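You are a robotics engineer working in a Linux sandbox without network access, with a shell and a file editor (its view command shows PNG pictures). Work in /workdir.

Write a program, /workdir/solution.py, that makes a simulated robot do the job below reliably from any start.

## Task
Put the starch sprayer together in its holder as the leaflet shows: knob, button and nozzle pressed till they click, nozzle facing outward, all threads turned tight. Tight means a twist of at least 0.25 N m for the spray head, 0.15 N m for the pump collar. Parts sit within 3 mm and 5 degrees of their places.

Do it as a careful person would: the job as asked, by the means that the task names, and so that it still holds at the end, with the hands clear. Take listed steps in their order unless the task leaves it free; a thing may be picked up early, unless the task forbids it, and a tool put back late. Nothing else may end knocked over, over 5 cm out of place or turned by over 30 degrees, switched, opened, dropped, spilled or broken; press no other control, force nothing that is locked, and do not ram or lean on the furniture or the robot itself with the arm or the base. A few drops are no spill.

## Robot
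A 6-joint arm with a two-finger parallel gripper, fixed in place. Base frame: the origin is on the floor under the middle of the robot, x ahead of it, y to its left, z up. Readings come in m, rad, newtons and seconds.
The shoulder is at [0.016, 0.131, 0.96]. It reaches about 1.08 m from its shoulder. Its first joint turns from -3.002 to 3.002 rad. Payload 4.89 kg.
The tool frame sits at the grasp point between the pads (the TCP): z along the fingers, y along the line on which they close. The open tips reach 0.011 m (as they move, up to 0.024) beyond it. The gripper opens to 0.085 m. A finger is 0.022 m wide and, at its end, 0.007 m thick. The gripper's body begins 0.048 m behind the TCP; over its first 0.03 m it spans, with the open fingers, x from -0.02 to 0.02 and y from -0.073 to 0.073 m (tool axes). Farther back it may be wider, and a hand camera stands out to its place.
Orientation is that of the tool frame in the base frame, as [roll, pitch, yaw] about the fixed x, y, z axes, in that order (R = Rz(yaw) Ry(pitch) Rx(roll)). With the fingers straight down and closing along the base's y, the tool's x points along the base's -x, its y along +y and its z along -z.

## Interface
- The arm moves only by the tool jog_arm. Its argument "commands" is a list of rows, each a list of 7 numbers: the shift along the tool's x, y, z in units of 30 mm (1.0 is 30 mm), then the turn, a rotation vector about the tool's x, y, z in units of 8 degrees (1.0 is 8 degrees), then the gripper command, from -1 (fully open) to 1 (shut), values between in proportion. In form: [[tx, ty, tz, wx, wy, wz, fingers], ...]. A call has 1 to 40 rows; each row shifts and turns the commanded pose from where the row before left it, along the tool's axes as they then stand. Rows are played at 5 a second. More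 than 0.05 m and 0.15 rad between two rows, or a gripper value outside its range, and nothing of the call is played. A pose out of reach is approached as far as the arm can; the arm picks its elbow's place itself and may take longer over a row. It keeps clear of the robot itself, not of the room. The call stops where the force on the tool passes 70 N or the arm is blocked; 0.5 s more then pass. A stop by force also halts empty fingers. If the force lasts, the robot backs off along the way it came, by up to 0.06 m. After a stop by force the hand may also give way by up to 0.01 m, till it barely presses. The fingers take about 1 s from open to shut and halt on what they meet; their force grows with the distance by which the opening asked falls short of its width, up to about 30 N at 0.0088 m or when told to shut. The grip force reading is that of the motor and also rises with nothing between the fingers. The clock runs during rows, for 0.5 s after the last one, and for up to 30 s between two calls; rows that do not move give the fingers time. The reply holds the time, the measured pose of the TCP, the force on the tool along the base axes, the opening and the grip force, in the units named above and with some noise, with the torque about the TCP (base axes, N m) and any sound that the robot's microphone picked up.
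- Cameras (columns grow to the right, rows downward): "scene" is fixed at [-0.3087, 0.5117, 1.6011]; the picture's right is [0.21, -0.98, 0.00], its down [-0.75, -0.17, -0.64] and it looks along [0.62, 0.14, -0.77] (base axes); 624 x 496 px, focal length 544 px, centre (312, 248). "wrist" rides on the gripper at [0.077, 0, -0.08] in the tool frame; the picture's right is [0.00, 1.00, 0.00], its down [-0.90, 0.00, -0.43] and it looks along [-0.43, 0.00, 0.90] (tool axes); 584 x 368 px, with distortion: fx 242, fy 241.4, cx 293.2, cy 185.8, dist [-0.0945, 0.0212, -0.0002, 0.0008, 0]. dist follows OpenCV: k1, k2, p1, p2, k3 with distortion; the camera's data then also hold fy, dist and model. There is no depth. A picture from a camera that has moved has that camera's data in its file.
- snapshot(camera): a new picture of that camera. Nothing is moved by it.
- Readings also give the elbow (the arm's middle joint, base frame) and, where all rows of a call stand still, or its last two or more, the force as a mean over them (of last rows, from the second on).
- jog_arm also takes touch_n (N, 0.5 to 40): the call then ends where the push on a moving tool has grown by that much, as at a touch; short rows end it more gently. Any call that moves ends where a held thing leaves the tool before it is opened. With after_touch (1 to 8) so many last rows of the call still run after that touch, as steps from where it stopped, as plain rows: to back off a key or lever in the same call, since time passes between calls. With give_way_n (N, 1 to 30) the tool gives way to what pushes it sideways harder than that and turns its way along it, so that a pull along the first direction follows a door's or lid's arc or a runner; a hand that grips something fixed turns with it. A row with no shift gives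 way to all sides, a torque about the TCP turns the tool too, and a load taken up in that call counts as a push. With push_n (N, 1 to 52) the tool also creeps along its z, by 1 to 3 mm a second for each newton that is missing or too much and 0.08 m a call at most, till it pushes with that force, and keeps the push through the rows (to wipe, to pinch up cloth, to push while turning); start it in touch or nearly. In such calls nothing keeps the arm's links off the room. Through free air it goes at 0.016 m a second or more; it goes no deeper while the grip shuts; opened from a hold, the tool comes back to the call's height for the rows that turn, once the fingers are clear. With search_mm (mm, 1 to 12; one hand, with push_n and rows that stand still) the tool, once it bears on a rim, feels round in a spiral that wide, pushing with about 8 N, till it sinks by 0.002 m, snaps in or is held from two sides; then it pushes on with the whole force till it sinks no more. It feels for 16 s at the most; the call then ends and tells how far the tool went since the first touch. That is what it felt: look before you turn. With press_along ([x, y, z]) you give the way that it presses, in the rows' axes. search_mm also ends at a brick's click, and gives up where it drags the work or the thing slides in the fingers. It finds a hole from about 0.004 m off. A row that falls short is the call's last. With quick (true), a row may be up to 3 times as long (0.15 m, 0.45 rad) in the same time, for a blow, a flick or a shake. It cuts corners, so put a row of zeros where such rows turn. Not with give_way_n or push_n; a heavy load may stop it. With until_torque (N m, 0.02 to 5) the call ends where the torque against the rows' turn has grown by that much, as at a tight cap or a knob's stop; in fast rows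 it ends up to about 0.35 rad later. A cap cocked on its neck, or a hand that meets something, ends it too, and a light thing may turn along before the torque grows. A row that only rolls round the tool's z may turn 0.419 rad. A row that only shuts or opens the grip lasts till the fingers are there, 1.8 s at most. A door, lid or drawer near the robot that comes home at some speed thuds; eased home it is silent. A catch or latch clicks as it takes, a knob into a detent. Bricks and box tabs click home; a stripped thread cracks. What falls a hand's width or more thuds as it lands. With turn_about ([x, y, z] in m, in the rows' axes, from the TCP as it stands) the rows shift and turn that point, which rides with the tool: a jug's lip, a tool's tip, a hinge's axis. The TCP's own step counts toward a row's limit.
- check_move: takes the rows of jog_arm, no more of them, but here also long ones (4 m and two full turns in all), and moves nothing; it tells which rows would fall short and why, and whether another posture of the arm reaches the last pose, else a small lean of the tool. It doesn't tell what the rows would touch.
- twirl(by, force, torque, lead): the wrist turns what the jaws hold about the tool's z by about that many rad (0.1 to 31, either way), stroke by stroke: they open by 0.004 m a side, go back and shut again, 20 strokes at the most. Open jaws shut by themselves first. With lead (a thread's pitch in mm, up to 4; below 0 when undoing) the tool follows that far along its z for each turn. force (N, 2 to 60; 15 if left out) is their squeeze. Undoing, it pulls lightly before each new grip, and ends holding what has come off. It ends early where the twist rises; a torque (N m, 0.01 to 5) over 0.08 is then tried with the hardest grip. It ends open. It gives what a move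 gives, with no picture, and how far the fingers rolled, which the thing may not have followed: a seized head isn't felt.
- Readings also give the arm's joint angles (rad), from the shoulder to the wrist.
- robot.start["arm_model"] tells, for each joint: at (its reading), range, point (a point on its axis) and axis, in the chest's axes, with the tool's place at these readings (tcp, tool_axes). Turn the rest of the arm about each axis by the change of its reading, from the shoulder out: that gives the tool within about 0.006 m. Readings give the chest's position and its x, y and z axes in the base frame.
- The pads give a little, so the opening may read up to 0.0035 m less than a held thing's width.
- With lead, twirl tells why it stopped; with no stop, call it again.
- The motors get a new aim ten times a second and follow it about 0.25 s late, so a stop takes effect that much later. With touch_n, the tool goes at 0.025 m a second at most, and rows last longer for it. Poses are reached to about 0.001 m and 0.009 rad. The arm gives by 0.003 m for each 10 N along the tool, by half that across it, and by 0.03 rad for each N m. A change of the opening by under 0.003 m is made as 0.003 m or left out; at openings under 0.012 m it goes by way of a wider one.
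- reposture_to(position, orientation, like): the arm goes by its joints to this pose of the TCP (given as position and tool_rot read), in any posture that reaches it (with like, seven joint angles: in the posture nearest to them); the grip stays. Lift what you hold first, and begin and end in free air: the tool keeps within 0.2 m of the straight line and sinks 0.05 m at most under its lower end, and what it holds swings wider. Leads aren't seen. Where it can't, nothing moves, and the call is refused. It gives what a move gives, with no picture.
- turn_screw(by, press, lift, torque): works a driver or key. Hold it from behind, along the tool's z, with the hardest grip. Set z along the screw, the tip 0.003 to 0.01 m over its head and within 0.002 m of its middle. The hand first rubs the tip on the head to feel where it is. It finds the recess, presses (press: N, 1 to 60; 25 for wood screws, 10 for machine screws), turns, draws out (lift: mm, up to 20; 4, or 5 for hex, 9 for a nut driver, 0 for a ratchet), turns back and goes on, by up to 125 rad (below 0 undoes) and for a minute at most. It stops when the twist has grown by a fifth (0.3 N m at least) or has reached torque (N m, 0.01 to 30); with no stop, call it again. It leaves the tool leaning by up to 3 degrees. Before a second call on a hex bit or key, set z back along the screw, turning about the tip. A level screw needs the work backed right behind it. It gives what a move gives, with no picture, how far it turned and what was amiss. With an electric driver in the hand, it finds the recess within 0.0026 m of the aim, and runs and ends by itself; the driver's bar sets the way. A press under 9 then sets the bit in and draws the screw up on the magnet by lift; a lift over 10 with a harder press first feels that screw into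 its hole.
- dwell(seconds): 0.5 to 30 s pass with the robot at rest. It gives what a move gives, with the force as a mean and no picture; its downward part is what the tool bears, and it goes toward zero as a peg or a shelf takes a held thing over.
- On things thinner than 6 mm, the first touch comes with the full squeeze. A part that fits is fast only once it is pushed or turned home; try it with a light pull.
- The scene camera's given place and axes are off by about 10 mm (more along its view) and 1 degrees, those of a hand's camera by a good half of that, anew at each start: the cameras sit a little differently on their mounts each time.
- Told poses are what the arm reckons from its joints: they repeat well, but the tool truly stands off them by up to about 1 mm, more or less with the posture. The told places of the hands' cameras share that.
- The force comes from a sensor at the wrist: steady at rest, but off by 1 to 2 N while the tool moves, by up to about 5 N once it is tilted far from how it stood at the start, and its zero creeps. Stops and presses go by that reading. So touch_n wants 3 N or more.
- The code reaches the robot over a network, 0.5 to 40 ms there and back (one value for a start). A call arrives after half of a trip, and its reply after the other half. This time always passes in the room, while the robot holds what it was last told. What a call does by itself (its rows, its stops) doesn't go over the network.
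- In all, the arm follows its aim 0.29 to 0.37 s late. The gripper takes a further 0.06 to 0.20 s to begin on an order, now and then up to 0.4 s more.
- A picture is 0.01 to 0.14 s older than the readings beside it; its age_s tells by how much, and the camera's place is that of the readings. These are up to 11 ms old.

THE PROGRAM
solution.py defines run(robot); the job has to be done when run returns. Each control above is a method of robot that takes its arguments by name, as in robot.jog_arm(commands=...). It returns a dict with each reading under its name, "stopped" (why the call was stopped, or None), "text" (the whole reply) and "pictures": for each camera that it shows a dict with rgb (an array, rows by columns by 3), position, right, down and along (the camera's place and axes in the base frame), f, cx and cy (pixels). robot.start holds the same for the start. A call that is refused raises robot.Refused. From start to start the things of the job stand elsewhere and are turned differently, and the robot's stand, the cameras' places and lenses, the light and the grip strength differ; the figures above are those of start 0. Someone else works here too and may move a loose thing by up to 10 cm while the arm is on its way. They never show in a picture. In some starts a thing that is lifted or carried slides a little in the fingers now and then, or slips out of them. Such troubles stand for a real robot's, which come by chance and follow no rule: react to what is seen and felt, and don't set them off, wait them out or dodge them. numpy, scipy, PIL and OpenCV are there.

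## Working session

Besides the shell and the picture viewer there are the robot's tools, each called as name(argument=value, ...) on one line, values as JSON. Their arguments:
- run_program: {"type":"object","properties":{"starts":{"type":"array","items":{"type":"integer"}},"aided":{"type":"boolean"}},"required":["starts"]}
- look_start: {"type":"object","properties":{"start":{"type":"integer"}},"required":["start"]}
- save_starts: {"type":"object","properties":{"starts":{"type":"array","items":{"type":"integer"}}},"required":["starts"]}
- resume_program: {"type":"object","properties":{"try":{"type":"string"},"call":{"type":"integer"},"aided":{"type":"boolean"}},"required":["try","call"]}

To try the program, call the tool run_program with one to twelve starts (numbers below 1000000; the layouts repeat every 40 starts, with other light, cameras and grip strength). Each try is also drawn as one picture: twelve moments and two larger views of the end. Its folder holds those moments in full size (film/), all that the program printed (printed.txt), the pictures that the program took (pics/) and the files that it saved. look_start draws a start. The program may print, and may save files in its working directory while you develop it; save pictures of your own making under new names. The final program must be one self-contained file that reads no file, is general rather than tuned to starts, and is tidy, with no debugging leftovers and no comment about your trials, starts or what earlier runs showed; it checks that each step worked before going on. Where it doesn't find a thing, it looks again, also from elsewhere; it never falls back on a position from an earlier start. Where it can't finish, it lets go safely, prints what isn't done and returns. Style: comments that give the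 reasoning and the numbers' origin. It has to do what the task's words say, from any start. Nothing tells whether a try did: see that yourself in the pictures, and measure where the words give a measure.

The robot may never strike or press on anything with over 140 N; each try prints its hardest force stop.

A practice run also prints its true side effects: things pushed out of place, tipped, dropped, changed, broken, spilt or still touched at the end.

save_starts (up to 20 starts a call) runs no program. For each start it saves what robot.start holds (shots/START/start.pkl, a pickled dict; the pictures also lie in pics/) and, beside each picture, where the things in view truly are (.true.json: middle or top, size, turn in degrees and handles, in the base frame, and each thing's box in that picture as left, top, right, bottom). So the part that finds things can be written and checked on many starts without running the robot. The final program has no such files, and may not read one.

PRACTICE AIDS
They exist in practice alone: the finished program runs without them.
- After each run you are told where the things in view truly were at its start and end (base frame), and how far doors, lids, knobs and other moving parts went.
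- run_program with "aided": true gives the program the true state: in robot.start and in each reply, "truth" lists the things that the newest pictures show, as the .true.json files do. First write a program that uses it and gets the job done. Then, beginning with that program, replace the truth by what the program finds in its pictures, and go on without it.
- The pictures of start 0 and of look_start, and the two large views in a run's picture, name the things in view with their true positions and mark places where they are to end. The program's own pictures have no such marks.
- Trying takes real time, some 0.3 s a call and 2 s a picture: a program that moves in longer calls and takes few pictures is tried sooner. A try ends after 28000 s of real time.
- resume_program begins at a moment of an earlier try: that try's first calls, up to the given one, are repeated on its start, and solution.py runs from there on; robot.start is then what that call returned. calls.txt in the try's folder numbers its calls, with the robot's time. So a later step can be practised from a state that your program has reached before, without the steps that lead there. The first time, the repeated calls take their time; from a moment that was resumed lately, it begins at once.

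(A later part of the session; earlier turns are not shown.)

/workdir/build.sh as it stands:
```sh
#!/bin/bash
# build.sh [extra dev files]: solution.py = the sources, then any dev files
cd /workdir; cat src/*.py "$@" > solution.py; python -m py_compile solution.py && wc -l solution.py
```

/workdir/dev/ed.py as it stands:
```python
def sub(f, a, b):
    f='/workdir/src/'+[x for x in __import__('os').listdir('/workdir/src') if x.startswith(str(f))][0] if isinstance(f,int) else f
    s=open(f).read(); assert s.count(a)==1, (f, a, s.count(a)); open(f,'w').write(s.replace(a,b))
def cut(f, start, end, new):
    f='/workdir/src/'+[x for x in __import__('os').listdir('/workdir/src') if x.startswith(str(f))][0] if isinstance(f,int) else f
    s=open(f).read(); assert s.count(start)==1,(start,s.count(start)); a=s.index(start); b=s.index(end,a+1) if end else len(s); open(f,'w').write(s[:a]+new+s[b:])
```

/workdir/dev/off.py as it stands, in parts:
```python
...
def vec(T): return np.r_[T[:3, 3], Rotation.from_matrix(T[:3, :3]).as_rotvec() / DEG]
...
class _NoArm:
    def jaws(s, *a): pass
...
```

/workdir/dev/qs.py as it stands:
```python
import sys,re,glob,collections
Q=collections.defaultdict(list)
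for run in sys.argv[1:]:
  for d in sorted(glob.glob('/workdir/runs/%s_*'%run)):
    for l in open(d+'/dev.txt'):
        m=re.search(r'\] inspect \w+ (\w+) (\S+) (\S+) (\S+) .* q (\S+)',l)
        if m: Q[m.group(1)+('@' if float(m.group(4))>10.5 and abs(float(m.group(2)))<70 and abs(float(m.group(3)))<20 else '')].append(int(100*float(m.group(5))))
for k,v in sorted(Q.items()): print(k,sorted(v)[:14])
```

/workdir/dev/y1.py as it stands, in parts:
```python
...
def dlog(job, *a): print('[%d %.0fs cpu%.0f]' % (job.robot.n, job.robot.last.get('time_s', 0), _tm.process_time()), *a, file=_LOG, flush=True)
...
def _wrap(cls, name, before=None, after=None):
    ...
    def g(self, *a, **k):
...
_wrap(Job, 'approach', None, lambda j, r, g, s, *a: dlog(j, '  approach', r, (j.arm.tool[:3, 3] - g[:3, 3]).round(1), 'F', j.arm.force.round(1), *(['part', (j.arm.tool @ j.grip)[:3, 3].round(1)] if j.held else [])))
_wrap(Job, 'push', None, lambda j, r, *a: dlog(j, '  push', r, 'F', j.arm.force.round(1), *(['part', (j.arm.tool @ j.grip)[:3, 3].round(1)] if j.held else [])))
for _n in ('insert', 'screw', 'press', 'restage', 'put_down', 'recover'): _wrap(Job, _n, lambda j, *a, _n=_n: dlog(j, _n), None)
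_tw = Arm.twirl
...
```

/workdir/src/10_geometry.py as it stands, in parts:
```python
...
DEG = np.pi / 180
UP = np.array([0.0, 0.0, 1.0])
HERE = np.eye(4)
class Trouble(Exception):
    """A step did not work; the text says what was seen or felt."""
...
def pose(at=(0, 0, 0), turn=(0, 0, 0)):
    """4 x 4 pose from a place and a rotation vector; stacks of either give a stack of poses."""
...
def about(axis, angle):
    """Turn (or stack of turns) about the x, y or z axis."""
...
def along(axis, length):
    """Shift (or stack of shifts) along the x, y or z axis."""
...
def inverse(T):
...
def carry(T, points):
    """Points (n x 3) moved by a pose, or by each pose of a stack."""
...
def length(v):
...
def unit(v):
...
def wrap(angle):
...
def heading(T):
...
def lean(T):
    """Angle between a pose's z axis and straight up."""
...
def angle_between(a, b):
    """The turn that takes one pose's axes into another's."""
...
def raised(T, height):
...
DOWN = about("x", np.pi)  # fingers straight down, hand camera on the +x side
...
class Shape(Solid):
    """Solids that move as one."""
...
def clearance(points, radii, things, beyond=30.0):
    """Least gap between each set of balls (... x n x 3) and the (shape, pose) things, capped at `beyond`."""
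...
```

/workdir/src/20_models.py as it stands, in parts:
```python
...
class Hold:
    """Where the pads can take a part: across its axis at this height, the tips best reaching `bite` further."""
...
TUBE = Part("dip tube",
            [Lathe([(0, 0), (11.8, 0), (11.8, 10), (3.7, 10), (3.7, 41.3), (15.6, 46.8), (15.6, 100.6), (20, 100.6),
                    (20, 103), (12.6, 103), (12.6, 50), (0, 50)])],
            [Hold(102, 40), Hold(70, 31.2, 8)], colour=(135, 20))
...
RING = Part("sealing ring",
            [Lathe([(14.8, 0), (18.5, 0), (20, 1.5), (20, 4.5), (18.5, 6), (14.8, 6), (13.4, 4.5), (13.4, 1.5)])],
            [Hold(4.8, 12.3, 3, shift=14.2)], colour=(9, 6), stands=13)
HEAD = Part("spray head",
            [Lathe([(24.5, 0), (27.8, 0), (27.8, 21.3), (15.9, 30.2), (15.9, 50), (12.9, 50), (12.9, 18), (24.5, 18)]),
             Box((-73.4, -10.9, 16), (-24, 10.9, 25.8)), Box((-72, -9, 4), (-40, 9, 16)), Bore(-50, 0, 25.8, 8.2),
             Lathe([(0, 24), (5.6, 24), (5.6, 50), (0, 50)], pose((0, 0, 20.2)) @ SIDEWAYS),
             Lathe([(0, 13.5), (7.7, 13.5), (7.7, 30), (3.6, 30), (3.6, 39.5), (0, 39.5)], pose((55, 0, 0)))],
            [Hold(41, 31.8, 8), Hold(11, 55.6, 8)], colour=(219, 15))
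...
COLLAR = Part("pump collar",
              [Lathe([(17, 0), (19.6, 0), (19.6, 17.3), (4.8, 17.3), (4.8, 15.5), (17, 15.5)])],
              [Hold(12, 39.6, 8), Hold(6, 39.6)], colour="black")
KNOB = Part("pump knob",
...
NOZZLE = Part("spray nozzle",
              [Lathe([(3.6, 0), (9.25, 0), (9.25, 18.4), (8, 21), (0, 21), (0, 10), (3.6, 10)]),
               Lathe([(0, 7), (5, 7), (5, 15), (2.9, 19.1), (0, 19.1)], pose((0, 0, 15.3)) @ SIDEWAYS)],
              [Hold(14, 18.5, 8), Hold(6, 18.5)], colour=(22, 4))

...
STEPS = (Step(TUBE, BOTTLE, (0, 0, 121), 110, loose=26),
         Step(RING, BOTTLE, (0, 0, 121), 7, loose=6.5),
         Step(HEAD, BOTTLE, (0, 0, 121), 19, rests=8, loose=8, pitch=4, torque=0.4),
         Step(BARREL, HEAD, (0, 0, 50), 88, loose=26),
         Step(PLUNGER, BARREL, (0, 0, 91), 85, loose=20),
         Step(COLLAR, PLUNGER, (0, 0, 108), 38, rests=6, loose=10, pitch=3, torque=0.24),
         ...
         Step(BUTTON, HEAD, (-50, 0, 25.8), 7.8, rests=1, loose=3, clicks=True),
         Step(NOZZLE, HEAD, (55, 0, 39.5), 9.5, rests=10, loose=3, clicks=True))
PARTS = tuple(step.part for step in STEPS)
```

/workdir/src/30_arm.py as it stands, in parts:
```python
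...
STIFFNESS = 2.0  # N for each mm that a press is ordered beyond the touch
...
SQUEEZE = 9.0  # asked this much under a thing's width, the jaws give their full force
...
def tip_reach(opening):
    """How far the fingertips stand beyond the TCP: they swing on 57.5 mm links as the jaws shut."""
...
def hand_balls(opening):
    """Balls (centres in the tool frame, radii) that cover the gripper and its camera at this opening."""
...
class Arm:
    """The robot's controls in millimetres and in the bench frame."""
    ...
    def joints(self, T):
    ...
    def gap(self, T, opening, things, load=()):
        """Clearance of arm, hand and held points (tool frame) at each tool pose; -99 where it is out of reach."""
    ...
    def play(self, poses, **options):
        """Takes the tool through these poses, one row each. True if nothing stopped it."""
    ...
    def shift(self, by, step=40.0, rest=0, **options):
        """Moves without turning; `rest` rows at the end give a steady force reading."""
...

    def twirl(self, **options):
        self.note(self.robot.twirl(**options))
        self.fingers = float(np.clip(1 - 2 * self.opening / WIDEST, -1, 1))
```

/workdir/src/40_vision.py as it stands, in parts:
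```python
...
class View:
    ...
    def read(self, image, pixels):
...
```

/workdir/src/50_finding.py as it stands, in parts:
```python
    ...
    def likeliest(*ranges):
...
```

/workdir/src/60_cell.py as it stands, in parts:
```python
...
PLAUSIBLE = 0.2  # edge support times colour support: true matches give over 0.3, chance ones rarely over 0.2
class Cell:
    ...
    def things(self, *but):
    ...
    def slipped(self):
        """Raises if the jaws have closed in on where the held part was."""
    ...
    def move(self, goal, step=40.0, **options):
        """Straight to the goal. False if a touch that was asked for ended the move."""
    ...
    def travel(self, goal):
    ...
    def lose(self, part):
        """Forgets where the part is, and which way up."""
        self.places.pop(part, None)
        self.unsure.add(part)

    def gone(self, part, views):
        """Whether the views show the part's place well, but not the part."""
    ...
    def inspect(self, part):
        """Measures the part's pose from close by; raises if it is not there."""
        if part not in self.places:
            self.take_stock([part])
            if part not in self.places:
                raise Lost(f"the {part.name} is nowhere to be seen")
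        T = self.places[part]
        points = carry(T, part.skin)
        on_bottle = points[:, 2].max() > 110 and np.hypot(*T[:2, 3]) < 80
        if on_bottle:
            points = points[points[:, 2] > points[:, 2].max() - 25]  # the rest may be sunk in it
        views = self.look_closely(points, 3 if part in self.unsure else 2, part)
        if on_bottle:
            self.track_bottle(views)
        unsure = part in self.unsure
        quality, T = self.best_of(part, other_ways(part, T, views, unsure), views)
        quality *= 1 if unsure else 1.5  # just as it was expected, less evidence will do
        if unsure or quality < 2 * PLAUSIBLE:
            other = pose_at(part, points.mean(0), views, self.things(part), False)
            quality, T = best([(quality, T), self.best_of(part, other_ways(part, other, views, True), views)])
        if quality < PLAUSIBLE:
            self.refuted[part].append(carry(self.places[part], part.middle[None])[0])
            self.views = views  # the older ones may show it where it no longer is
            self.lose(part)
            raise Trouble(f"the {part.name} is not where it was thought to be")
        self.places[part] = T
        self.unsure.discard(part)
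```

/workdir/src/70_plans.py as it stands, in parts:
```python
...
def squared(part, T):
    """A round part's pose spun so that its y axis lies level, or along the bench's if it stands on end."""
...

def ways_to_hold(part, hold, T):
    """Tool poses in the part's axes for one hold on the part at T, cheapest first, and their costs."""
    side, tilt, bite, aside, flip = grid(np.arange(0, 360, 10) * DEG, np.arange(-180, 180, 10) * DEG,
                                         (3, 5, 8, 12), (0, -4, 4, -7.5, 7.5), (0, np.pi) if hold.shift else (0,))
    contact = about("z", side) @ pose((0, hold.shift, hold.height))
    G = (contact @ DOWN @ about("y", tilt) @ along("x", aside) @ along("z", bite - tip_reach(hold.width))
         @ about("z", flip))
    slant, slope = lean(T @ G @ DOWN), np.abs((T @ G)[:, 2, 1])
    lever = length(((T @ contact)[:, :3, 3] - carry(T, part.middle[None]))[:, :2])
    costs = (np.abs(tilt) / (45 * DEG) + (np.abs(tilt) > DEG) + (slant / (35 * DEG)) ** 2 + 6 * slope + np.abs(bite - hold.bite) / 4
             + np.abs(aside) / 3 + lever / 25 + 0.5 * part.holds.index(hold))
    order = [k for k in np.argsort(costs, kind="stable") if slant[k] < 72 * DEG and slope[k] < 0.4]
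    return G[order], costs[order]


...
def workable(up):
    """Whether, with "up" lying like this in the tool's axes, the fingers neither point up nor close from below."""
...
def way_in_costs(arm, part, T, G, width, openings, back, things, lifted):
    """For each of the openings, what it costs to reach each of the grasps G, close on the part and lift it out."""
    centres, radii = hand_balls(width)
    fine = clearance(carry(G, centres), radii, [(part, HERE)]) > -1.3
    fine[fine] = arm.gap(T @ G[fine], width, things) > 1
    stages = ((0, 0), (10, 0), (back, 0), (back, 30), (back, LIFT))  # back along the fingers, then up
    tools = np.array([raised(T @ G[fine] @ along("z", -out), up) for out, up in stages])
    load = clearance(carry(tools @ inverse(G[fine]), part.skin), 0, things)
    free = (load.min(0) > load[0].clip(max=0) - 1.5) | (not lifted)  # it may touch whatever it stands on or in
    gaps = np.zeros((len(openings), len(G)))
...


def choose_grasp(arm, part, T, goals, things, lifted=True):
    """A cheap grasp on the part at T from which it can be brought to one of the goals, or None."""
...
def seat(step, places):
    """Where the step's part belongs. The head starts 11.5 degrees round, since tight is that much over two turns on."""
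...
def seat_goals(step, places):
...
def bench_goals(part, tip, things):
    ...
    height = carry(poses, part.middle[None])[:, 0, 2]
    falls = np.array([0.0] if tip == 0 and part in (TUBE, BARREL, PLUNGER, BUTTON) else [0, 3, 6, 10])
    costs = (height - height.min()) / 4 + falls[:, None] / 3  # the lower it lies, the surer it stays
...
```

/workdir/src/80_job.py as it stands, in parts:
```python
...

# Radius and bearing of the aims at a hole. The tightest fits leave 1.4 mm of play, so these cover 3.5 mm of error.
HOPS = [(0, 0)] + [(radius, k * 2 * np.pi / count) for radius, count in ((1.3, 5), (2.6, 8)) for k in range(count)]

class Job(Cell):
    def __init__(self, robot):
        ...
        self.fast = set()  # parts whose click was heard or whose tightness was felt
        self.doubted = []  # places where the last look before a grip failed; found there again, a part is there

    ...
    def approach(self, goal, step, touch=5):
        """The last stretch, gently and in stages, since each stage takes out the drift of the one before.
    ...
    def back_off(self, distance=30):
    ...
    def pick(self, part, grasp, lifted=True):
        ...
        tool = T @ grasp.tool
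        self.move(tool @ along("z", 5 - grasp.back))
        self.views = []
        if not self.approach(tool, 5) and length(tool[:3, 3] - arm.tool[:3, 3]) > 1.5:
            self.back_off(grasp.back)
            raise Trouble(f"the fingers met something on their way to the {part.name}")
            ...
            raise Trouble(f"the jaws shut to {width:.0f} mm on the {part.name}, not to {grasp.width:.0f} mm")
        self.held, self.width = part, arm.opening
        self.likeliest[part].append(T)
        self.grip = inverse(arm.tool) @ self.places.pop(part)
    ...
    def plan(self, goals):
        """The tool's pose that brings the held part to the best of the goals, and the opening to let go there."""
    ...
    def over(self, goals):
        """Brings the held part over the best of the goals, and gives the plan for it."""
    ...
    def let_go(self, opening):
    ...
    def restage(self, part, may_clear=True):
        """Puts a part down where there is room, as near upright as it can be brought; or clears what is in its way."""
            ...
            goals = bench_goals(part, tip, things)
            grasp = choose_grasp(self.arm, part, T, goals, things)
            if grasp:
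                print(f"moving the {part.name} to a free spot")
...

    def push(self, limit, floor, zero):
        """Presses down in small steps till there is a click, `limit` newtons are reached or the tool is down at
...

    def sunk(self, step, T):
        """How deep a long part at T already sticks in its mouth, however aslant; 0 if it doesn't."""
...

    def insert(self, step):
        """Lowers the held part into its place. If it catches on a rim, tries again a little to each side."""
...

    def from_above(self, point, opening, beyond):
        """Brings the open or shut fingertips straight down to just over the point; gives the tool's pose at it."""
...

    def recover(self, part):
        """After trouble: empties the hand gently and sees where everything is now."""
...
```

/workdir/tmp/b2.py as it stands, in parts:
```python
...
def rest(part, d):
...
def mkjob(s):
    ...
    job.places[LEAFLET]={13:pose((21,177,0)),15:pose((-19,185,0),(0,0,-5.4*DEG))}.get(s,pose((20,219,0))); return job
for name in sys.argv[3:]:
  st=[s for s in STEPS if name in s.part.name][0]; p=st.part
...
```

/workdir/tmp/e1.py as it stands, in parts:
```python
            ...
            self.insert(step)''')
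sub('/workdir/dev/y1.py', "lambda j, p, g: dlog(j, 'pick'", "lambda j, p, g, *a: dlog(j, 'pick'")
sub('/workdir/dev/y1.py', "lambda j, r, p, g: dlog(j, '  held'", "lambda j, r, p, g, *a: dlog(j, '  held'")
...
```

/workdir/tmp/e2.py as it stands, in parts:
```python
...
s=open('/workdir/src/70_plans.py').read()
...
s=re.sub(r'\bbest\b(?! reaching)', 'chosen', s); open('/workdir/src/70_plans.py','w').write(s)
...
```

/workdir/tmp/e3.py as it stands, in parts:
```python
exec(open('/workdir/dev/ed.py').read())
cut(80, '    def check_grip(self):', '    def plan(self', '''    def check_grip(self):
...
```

View /workdir/tmp/c1.png

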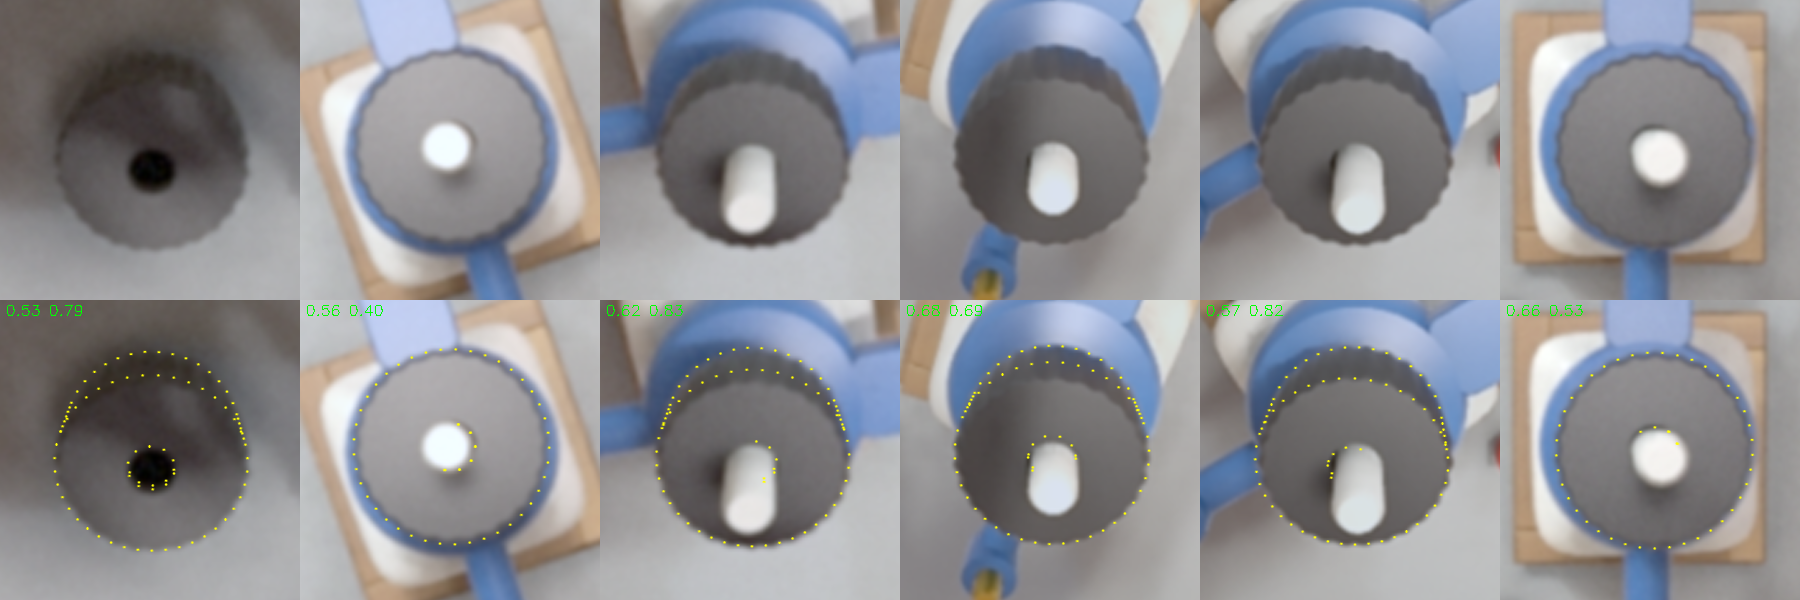

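```bash
cd /workdir; export OMP_NUM_THREADS=1 OPENBLAS_NUM_THREADS=1; cat > tmp/e4.py <<'EOF'
exec(open('/workdir/dev/ed.py').read())
sub(20, '''(19.6, 0), (19.6, 17.3), (4.8, 17.3), (4.8, 15.5), (17, 15.5)''', '''(19.6, 0), (19.6, 18.7), (4.8, 18.7), (4.8, 15.5), (17, 15.5)''')
sub(20, '''[Hold(14, 18.5, 8), Hold(6, 18.5)]''', '''[Hold(14, 18.5, 8), Hold(5, 18.5)]''')
sub(20, '''Hold(12, 39.6, 8), Hold(6, 39.6)''', '''Hold(13, 39.6, 8), Hold(6, 39.6)''')
# pads clear of spouts and handles; failed grips are shunned
sub(70, '''    fine = clearance(carry(G, centres), radii, [(part, HERE)]) > -1.3
''', '''    fine = clearance(carry(G, centres), radii, [(part, HERE)]) > -1.3
    if not part.round:  # a pad that meets a spout or handle turns the part
        fine &= clearance(carry(G, centres), radii, [(Shape(*part.solids[1:]), HERE)]) > 1.5
''')
sub(70, 'def ways_to_hold(part, hold, T):', 'def ways_to_hold(part, hold, T, failed):')
sub(70, '''    costs = (np.abs(tilt) / (45 * DEG) + (np.abs(tilt) > DEG) + (slant / (35 * DEG)) ** 2 + 6 * slope + np.abs(bite - hold.bite) / 4
             + np.abs(aside) / 3 + lever / 25 + 0.5 * part.holds.index(hold))
''', '''    costs = (np.abs(tilt) / (45 * DEG) + (np.abs(tilt) > DEG) + (slant / (35 * DEG)) ** 2 + 6 * slope
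             + np.abs(bite - hold.bite) / 4 + np.abs(aside) / 3 + lever / 25 + 0.5 * part.holds.index(hold))
    for tool in failed:  # what has failed is tried otherwise
        costs += 3 * (length((T @ G - tool)[:, :3, 3]) < 8) * (angle_between(T @ G, tool) < 25 * DEG)
''')
sub(70, 'def choose_grasp(arm, part, T, goals, things, lifted=True):', 'def choose_grasp(arm, part, T, goals, things, failed=(), lifted=True):')
sub(70, 'ways_to_hold(part, hold, T)\n', 'ways_to_hold(part, hold, T, failed)\n')
sub(80, '''            grasp = choose_grasp(self.arm, part, T, goals, things)
''', '''            grasp = choose_grasp(self.arm, part, T, goals, things, self.failed)
''')
sub(80, '''        self.doubted = []''', '''        self.failed = []  # tool poses of grips that came to nothing
        self.doubted = []''')
sub(80, '''        self.move(tool @ along("z", 5 - grasp.back))
        self.views = []
''', '''        self.move(tool @ along("z", 5 - grasp.back))
        self.views = []
        self.failed.append(tool)  # till it has worked
''')
sub(80, '''            self.unsure.add(part)
            raise Trouble(f"the jaws shut''', '''            self.unsure.add(part)
            self.refuted[part] += [carry(T, part.middle[None])[0]] * (width < 2)
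            raise Trouble(f"the jaws shut''')
sub(80, '''        self.held, self.width = part, arm.opening
''', '''        self.failed.pop()
        self.held, self.width = part, arm.opening
''')
sub(60, '''        if quality < PLAUSIBLE:
            self.refuted''', '''        if quality < PLAUSIBLE * (0.7 if part.colour == "grey" else 1):  # from close by, chance gives grey under 0.14
            self.refuted''')
cut(80, '# Radius and bearing of the aims', 'class Job(Cell)', '')
sub(30, '''    def twirl(self, **options):''', '''    def feel(self, radius):
        """Bears down lightly and feels round in a spiral till what is held sinks in."""
        self.shift((0, 0, 0), rest=3, push_n=5, search_mm=radius, press_along=(-self.tool[2, :3]).tolist())

    def twirl(self, **options):''')
cut(80, '    def insert(self, step):', '    def from_above', '''    def lower(self, step, aim, end, short):
        """Lowers the held part from `short` to `end` mm over its seat, where the tool would be at `aim`.
        The head and the collar have only 0.5 mm of play, so on a rim it feels its way. True if it got there."""
        arm, clicks = self.arm, self.arm.clicks

        def there():
            return arm.tool[2, 3] - aim[2, 3] < max(end, step.rests) + 2.5 or arm.clicks > clicks

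        for radius in (4, 4, 6, 4):
            for _ in range(2):  # the joints stop up to a millimetre short; the second go takes that out
                self.move(raised(aim, short + 3), 3)
            # The arm stops 0.35 s after a touch. At 1 mm a row the push stays under the 9 N that swing a part
            # round between the pads.
            self.approach(raised(aim, max(end - 1, step.rests - 2)), 1, touch=4)
            caught = arm.tool[2, 3]
            if not there():
                arm.feel(radius)
                self.slipped()
            if there():
                return True
            if arm.tool[2, 3] < caught - 2:  # past one rim and on the next
                aim = pose((arm.tool - aim)[:3, 3] * (1, 1, 0)) @ aim
            short = arm.tool[2, 3] - aim[2, 3]
            arm.shift(4 * UP)
        return False

    def insert(self, step):
        """Puts the held part in its place, presses it there if it is to click, and lets go."""
        arm, part, goals, home = self.arm, step.part, seat_goals(step, self.places), seat(step, self.places)
        sunk = self.sunk(step, arm.tool @ self.grip)
        # One that sticks in its mouth is only set upright: drawn out aslant, it would hook and lift the bottle.
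        tool, opening = self.plan(goals) if sunk else self.over(goals)
        end = (tool @ self.grip - home)[2, 3]  # how far over its seat it is to be let go
        arm.shift((0, 0, 0), rest=3)
        zero, clicks = arm.force[2], arm.clicks
        if not self.lower(step, raised(tool, -end), end, step.depth - sunk):
            short = (arm.tool @ self.grip - home)[2, 3]
            if self.sunk(step, arm.tool @ self.grip):
                self.let_go(opening)
            else:
                arm.shift(UP * (step.depth + 12 - short), step=8)
            raise Trouble(f"the {part.name} catches {short - 4:.0f} mm over its seat")
        if not step.clicks:
            self.push(0, 0, zero)
        elif arm.clicks > clicks or self.push(30, tool[2, 3] - (4 if end < 1 else 1), zero):
            self.fast.add(part)
        self.let_go(opening)
        self.places[part] = raised(home, step.rests * (not step.clicks))

''')
cut(80, '    def push(self, limit, floor, zero):', '    def sunk', '''    def ease(self, zero):
        """Takes a downward push off, so that the arm doesn't spring forward when the jaws open."""
        self.arm.shift(UP * max(0.5, self.arm.force[2] - zero - 2) / STIFFNESS, rest=2)

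    def push(self, limit, floor, zero):
        """Presses down in small steps till there is a click, `limit` newtons are reached or the tool is down at
        `floor`. Gives the force that it came to."""
        arm, clicks = self.arm, self.arm.clicks
        while arm.clicks == clicks and arm.force[2] - zero < limit and arm.tool[2, 3] > floor:
            arm.shift(-1.5 * UP, rest=2)
            self.slipped()
        return arm.force[2] - zero

''')
sub(80, '''        if not step.clicks:
            self.push(0, 0, zero)
        elif arm.clicks > clicks or self.push(30, tool[2, 3] - (4 if end < 1 else 1), zero):
            self.fast.add(part)
        self.let_go(opening)
''', '''        if step.clicks and arm.clicks == clicks:
            self.push(FIRM, tool[2, 3] - (4 if end < 1 else 1), zero)
        self.ease(zero)
        self.let_go(opening)
        if step.clicks and arm.clicks > clicks:
            self.fast.add(part)
''')
sub(80, 'class Job(Cell):', '''FIRM = 30  # N, the most that a push fit needs; these click at 10 to 18 N


class Job(Cell):''')
cut(80, '    def from_above', '    def recover(self', '''    def from_above(self, point, opening, width, turns=np.arange(0, 360, 10) * DEG):
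        """Brings the fingers straight down to 20 mm over the point. Gives the tool's pose with the tips at it once
        they are `width` apart."""
        tools = pose(point + UP * tip_reach(width)) @ about("z", turns) @ DOWN
        gaps = self.arm.gap(raised(tools, 2), opening, self.things())
        tool = tools[np.argmin(np.abs(self.arm.joints(tools)[:, 5]) + 20 / gaps.clip(min=0.01))]
        self.arm.jaws(opening)
        self.travel(raised(tool, 25))
        self.move(raised(tool, 20))
        self.views = []
        return tool

    def around(self, part, **options):
        """Brings the open jaws down round a part that stands in its place. False if they met something."""
        hold = part.holds[0]
        tips = carry(self.places[part], UP[None] * (hold.height - hold.bite))[0]
        return self.approach(self.from_above(tips, hold.width + 12, hold.width, **options), 5)

    def screw(self, step):
        """Turns the part tight. One that was tight while still high is cocked, and is undone instead."""
        arm, part = self.arm, step.part
        turn = 2 * np.pi * (step.rests / step.pitch + 0.5)
        if self.around(part):
            height = arm.tool[2, 3]
            if part in self.fast:
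                self.fast.remove(part)
                arm.twirl(by=-turn, force=30, lead=-step.pitch)
            else:
                arm.twirl(by=turn, force=20, torque=step.torque, lead=step.pitch)
                if "torque" in arm.stopped:
                    self.fast.add(part)
            self.places[part] = raised(self.places[part], arm.tool[2, 3] - height)
        arm.jaws(part.holds[0].width + 14)
        self.back_off()

    def press(self, step):
        """Presses a part that is already started with the fingertips."""
        arm, part = self.arm, step.part
        opening = 16 if part in (TUBE, RING) else 0  # to span their bores
        tool = self.from_above(carry(self.places[part], UP[None] * part.high[2])[0], opening, opening)
        self.move(raised(tool, 6), 5)
        arm.shift((0, 0, 0), rest=3)
        zero, clicks = arm.force[2], arm.clicks
        self.approach(raised(tool, -1), 1.5)
        force = self.push(FIRM if step.clicks else 10, tool[2, 3] - step.depth - 4, zero)
        if arm.clicks > clicks or force >= FIRM:  # what bears that without a click has clicked before
            self.fast.add(part)
        self.ease(zero)
        self.back_off()
        self.places[part] = raised(self.places[part], (seat(step, self.places) - self.places[part])[2, 3])

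    def aim_nozzle(self, by):
        arm, T = self.arm, self.places[NOZZLE]
        if self.around(NOZZLE, turns=heading(T) + np.array([0, np.pi])):
            arm.jaws(NOZZLE.holds[0].width - SQUEEZE)
            arm.play(arm.tool @ about("z", -np.linspace(0, by, 12)[1:]), until_torque=0.3)
            self.places[NOZZLE] = T @ about("z", by)
        arm.jaws(NOZZLE.holds[0].width + 12)
        self.back_off()

    def misfit(self, step):
        """How far the part is from its seat: sideways at the mouth, upward, its lean and its turn."""
        T, home = self.places[step.part], seat(step, self.places)
        mouth = UP[None] * min(step.depth, step.part.high[2])
        off = (carry(T, mouth) - carry(home, mouth))[0]
        return length(off[:2]), off[2], lean(T), wrap(heading(T) - heading(home))

    def advance(self, step):
        """Looks at the step's part and does the next thing that it needs. True once it is fitted."""
        part = step.part
        self.inspect(part)
        aside, high, tilt, turn = self.misfit(step)
        # The pictures are good to about 2 mm and 5 degrees here. That is enough, since a part is either home or
        # held up 6 mm or more; only a click or a twist has to be heard or felt.
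        if aside < 4 and -4 < high < max(step.rests, step.loose) + 3 and tilt < 15 * DEG:
            if high < 3.5 and (part in self.fast or not (step.clicks or step.pitch) and tilt < 7 * DEG):
                if part is not NOZZLE or abs(turn) < 3.5 * DEG:
                    self.places[part] = raised(self.places[part], -high)
                    return True
                self.aim_nozzle(-turn)
                return False
            self.forced += 1
            if self.forced <= 2 or part in self.fast or high < step.rests - 2:  # else it is taken off and set anew
                self.screw(step) if step.pitch else self.press(step)
                return False
        self.forced = 0
        self.fast.discard(part)
        T = self.places[part] = squared(part, self.places[part])
        lifted = not self.sunk(step, T)
        grasp = choose_grasp(self.arm, part, T, seat_goals(step, self.places), self.things(part), self.failed, lifted)
        if grasp:
            self.likeliest[part].append(raised(seat(step, self.places), step.rests))
            self.pick(part, grasp, lifted)
            self.insert(step)
        else:
            self.restage(part)
        return False

''')
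sub(80, '''        self.failed = []''', '''        self.forced = 0  # how often the part in work was pressed or turned since it was set in place
        self.failed = []''')
sub('/workdir/dev/y1.py', "for _n in ('insert',", """_wrap(Job, 'lower', None, lambda j, r, *a: dlog(j, '  lower', r, 'part', (j.arm.tool @ j.grip)[:3, 3].round(1)))
_fe = Arm.feel
def _feel(s, r):
    z = s.tool[:3, 3]; t = s.robot.last['time_s']; _fe(s, r); print('   feel %d %.0fs' % (r, s.robot.last['time_s'] - t), (s.tool[:3, 3] - z).round(1), s.stopped[17:70], file=_LOG, flush=True)
Arm.feel = _feel
for _n in ('aim_nozzle', 'insert',""")
sub('/workdir/dev/y1.py', "dlog(j, '  push', r,", "dlog(j, '  push %.0f' % r, j.arm.clicks,")
EOF
python tmp/e4.py; ./build.sh dev/spy.py dev/y1.py; timeout 550 python tmp/b2.py 2 8 nozzle 2>&1 | tail
```

```text
1840 solution.py
nozzle L33 (-31,-160) 180: ->90 c10 40/50 fall0 ->90 c8 10/10 fall0 ->90 c8 10/10 fall0 ->90 c8 10/10 fall0 LOOP 44s
nozzle L10 (173,-31) 90: ->90 c9 3/0 fall0 ->90 c8 10/10 fall0 ->90 c8 10/10 fall0 ->90 c8 10/10 fall0 LOOP 18s
nozzle L28 (-111,-110) 90: ->90 c9 10/10 fall0 ->90 c9 10/10 fall0 ->90 c8 10/10 fall0 ->90 c8 10/10 fall0 LOOP 19s
nozzle L14 (-218,-162) 90: ->90 c9 10/10 fall0 ->90 c9 10/10 fall0 ->90 c9 10/10 fall0 ->90 c9 10/10 fall0 LOOP 19s
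nozzle L5 (14,-94) 180: ->90 c10 40/50 fall0 ->90 c9 10/10 fall0 ->90 c9 10/10 fall0 ->90 c9 10/10 fall0 LOOP 42s
nozzle L13 (8,-134) 90: ->90 c8 10/10 fall0 ->90 c8 10/10 fall0 ->90 c8 10/10 fall0 ->90 c8 10/10 fall0 LOOP 22s
nozzle L0 (142,-184) 180: ->90 c10 40/50 fall0 ->90 c8 10/10 fall0 ->90 c8 10/10 fall0 ->90 c8 10/10 fall0 LOOP 49s
nozzle L1 (8,133) 90: ->90 c8 10/10 fall0 ->90 c8 10/10 fall0 ->90 c8 10/10 fall0 ->90 c8 10/10 fall0 LOOP 21s
```

```bash
cd /workdir; export OMP_NUM_THREADS=1 OPENBLAS_NUM_THREADS=1; python - <<'EOF'
exec(open('/workdir/dev/ed.py').read())
sub(20, '''[Hold(14, 18.5, 8), Hold(5, 18.5)]''', '''[Hold(14, 18.5, 8), Hold(3.5, 18.5)]''')
sub(70, '(0, -4, 4, -7.5, 7.5)', '(0, -4, 4, -7, 7, -9, 9)')
sub(20, '''(55, 0, 39.5), 9.5, rests=10, loose=3,''', '''(55, 0, 39.5), 9.5, rests=10, loose=4.5,''')
EOF
(timeout 400 python tmp/b2.py 3 5 nozzle > tmp/o1.txt 2>&1 &) ; timeout 400 python tmp/b2.py 2 7 nozzle 2>&1 | tail; cat tmp/o1.txt
```

```text
(no output)
```

```bash
cd /workdir; export OMP_NUM_THREADS=1 OPENBLAS_NUM_THREADS=1; ps aux --sort=-%cpu | head -5 | cut -c1-150; free -m | head -2; cat > tmp/b3.py <<'EOF'
src=open('/workdir/tmp/b2.py').read(); exec(src[:src.index('for name in sys.argv')])
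import cProfile,pstats
job=mkjob(1); st=STEPS[-1]; p=st.part
for q in STEPS[:-1]: job.places[q.part]=seat(q,job.places); job.done.append(q.part)
T=pose((0,-230,0),UP*0.7)@rest(p,unit(np.array([0.2,1,0.]))); print(vec(T),T[2,:3],flush=True)
pr=cProfile.Profile(); pr.enable(); t=time.time()
import signal
def h(*a): raise KeyboardInterrupt
signal.signal(signal.SIGALRM,h); signal.alarm(60)
try: g=choose_grasp(job.arm,p,T,seat_goals(st,job.places),job.things(p)); print(g and (vec(g.tool),g.cost,lean(T@g.tool@DOWN)/DEG))
except KeyboardInterrupt: print('timeout')
pr.disable(); print(time.time()-t); pstats.Stats(pr).sort_stats('cumtime').print_stats(8)
EOF
timeout 200 python tmp/b3.py 1 2>&1 | tail -22 | cut -c1-150
```

```text
USER       PID %CPU %MEM    VSZ   RSS TTY      STAT START   TIME COMMAND
root         1  0.3  0.3  65600 13472 ?        S<Ll Dec27   0:49 /process_api --firecracker-init --addr 0.0.0.0:2024 --max-ws-buffer-size 32768 --bloc
root      4852  0.2  0.0      0     0 ?        I    Dec27   0:07 [kdamond.0]
               total        used        free      shared  buff/cache   available
Mem:            3984         364        3703          13          82        3620
[ -10.61 -225.12    9.24   72.76   55.53   31.38] [-0.3   0.95 -0.  ]
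None
3.0750434398651123
         2864245 function calls (2864237 primitive calls) in 3.075 seconds

   Ordered by: cumulative time
   List reduced from 163 to 8 due to restriction <8>

   ncalls  tottime  percall  cumtime  percall filename:lineno(function)
        1    0.007    0.007    3.075    3.075 /workdir/src/70_plans.py:99(choose_grasp)
      128    0.015    0.000    2.431    0.019 /workdir/src/70_plans.py:81(way_in_costs)
     2238    0.238    0.000    2.294    0.001 /workdir/src/10_geometry.py:239(clearance)
      618    0.020    0.000    2.257    0.004 /workdir/src/30_arm.py:96(gap)
    28038    0.307    0.000    0.636    0.000 /workdir/src/10_geometry.py:158(distance)
    65529    0.274    0.000    0.535    0.000 /workdir/src/10_geometry.py:42(inverse)
      106    0.004    0.000    0.466    0.004 /workdir/src/70_plans.py:60(placing)
    38734    0.288    0.000    0.437    0.000 /workdir/src/10_geometry.py:119(distance)
```

```bash
cd /workdir; cat tmp/o1.txt; pkill -f tmp/b2.py; export OMP_NUM_THREADS=1 OPENBLAS_NUM_THREADS=1; cat > tmp/b3.py <<'EOF'
src=open('/workdir/tmp/b2.py').read(); exec(src[:src.index('for name in sys.argv')])
job=mkjob(1); st=STEPS[-1]; p=st.part
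for q in STEPS[:-1]: job.places[q.part]=seat(q,job.places); job.done.append(q.part)
T=pose((0,-230,0),UP*0.7)@rest(p,unit(np.array([0.2,1,0.]))); things=job.things(p); hold=p.holds[1]
G,c=ways_to_hold(p,hold,T,[]); w=way_in_costs(job.arm,p,T,G,hold.width,hold.width+np.array([18,11,6]),25,things,True).min(0); ok=w<99; print(len(G),ok.sum())
goals=seat_goals(st,job.places); ce,ra=hand_balls(18.5); seen=set()
for g,cc in zip(G[ok],(c+w)[ok]):
    tools=goals.poses@inverse(inverse(g)); tools=goals.poses@g; sl=lean(tools[0]@DOWN)/DEG
    if sl>75: continue
    print('pick %.0f put %.0f cost %.1f'%(lean(T@g@DOWN)/DEG,sl,cc),'work',workable(tools[0,2,:3]),'gap',job.arm.gap(tools[[0,-1]],18.5,things).round(1),job.arm.gap(tools[[0,-1]],25.5,things).round(1),'head',clearance(carry(tools[[0,-1]],ce),ra,[(HEAD,job.places[HEAD])]).round(1))
EOF
timeout 200 python tmp/b3.py 1 2>&1 | head -30 | cut -c1-150
```

```text
4200 147
pick 20 put 70 cost 7.6 work True gap [-99. -99.] [-99. -99.] head [-8.2 -5.6]
pick 20 put 70 cost 7.6 work True gap [-99. -99.] [-99. -99.] head [-8.2 -5.6]
pick 30 put 60 cost 7.9 work True gap [-99. -99.] [-99. -99.] head [-8.  -4.6]
pick 30 put 60 cost 7.9 work True gap [-99. -99.] [-99. -99.] head [-8.  -4.6]
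pick 20 put 70 cost 7.6 work True gap [-99. -99.] [-99. -99.] head [-8.4 -4.8]
pick 20 put 70 cost 7.6 work True gap [-99. -99.] [-99. -99.] head [-8.4 -4.8]
pick 21 put 70 cost 10.1 work True gap [-99. -99.] [-99. -99.] head [-7.8 -5.4]
pick 21 put 70 cost 10.1 work True gap [-99. -99.] [-99. -99.] head [-7.8 -5.4]
pick 40 put 50 cost 8.4 work True gap [-99. -99.] [-99. -99.] head [-5.6 -3.8]
pick 40 put 50 cost 8.4 work True gap [-99. -99.] [-99. -99.] head [-5.6 -3.8]
pick 20 put 70 cost 8.0 work True gap [-99. -99.] [-99. -99.] head [-6.8 -7.6]
pick 20 put 70 cost 8.0 work True gap [-99. -99.] [-99. -99.] head [-6.8 -7.6]
pick 30 put 60 cost 7.9 work True gap [-99. -99.] [-99. -99.] head [-6.2 -4.8]
pick 30 put 60 cost 7.9 work True gap [-99. -99.] [-99. -99.] head [-6.2 -4.8]
pick 30 put 60 cost 8.2 work True gap [-99. -99.] [-99. -99.] head [-6.6 -5.6]
pick 30 put 60 cost 8.2 work True gap [-99. -99.] [-99. -99.] head [-6.6 -5.6]
pick 21 put 70 cost 8.6 work True gap [-99. -99.] [-99. -99.] head [-6.  -5.2]
pick 21 put 70 cost 8.6 work True gap [-99. -99.] [-99. -99.] head [-6.  -5.2]
pick 40 put 50 cost 8.3 work True gap [-99. -99.] [-99. -99.] head [-3.8 -1.8]
pick 40 put 50 cost 8.3 work True gap [-99. -99.] [-99. -99.] head [-3.8 -1.8]
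pick 50 put 40 cost 8.9 work True gap [-99. -99.] [-99. -99.] head [-3.2 -0.6]
pick 20 put 70 cost 8.2 work True gap [-99. -99.] [-99. -99.] head [-7.  -6.4]
pick 20 put 70 cost 8.2 work True gap [-99. -99.] [-99. -99.] head [-7.  -6.4]
pick 21 put 70 cost 9.6 work True gap [-99. -99.] [-99. -99.] head [-6.  -6.6]
pick 21 put 70 cost 9.6 work True gap [-99. -99.] [-99. -99.] head [-6.  -6.6]
pick 31 put 60 cost 9.1 work True gap [-99. -99.] [-99. -99.] head [-3.8 -2. ]
pick 31 put 60 cost 9.1 work True gap [-99. -99.] [-99. -99.] head [-3.8 -2. ]
pick 40 put 50 cost 8.6 work True gap [-99. -99.] [-99. -99.] head [-4.8 -3. ]
pick 40 put 50 cost 8.6 work True gap [-99. -99.] [-99. -99.] head [-4.8 -3. ]
```

```bash
cd /workdir; export OMP_NUM_THREADS=1 OPENBLAS_NUM_THREADS=1; python - <<'EOF'
exec(open('/workdir/dev/ed.py').read())
sub(70, 'else [0, 3, 6, 10])', 'else [0, 3, 6, 10, 14])')
sub(20, '''rests=10, loose=4.5,''', '''rests=10, loose=3,''')
EOF
(timeout 250 python tmp/b2.py 3 4 nozzle > tmp/o1.txt 2>&1 &) ; timeout 250 python tmp/b2.py 2 5 nozzle > tmp/o2.txt 2>&1; cat tmp/o1.txt tmp/o2.txt
```

```text
nozzle L33 (-31,-160) 180: ->90 c10 40/50 fall0 ->0 c16 40/50 fall14 IN c2 0/0 39s
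nozzle L10 (198,-106) 90: ->90 c9 7/0 fall0 IN c14 50/40 9s
nozzle L25 (-167,-95) 90: IN c14 50/40 1s
nozzle L24 (-162,-142) 90: ->0 c15 40/50 fall14 IN c2 0/0 4s
nozzle L37 (-27,-189) 90: IN c14 50/40 1s
```

```bash
cd /workdir; pkill -f tmp/b2.py; ./build.sh dev/spy.py dev/y1.py
```

```text
1840 solution.py
```

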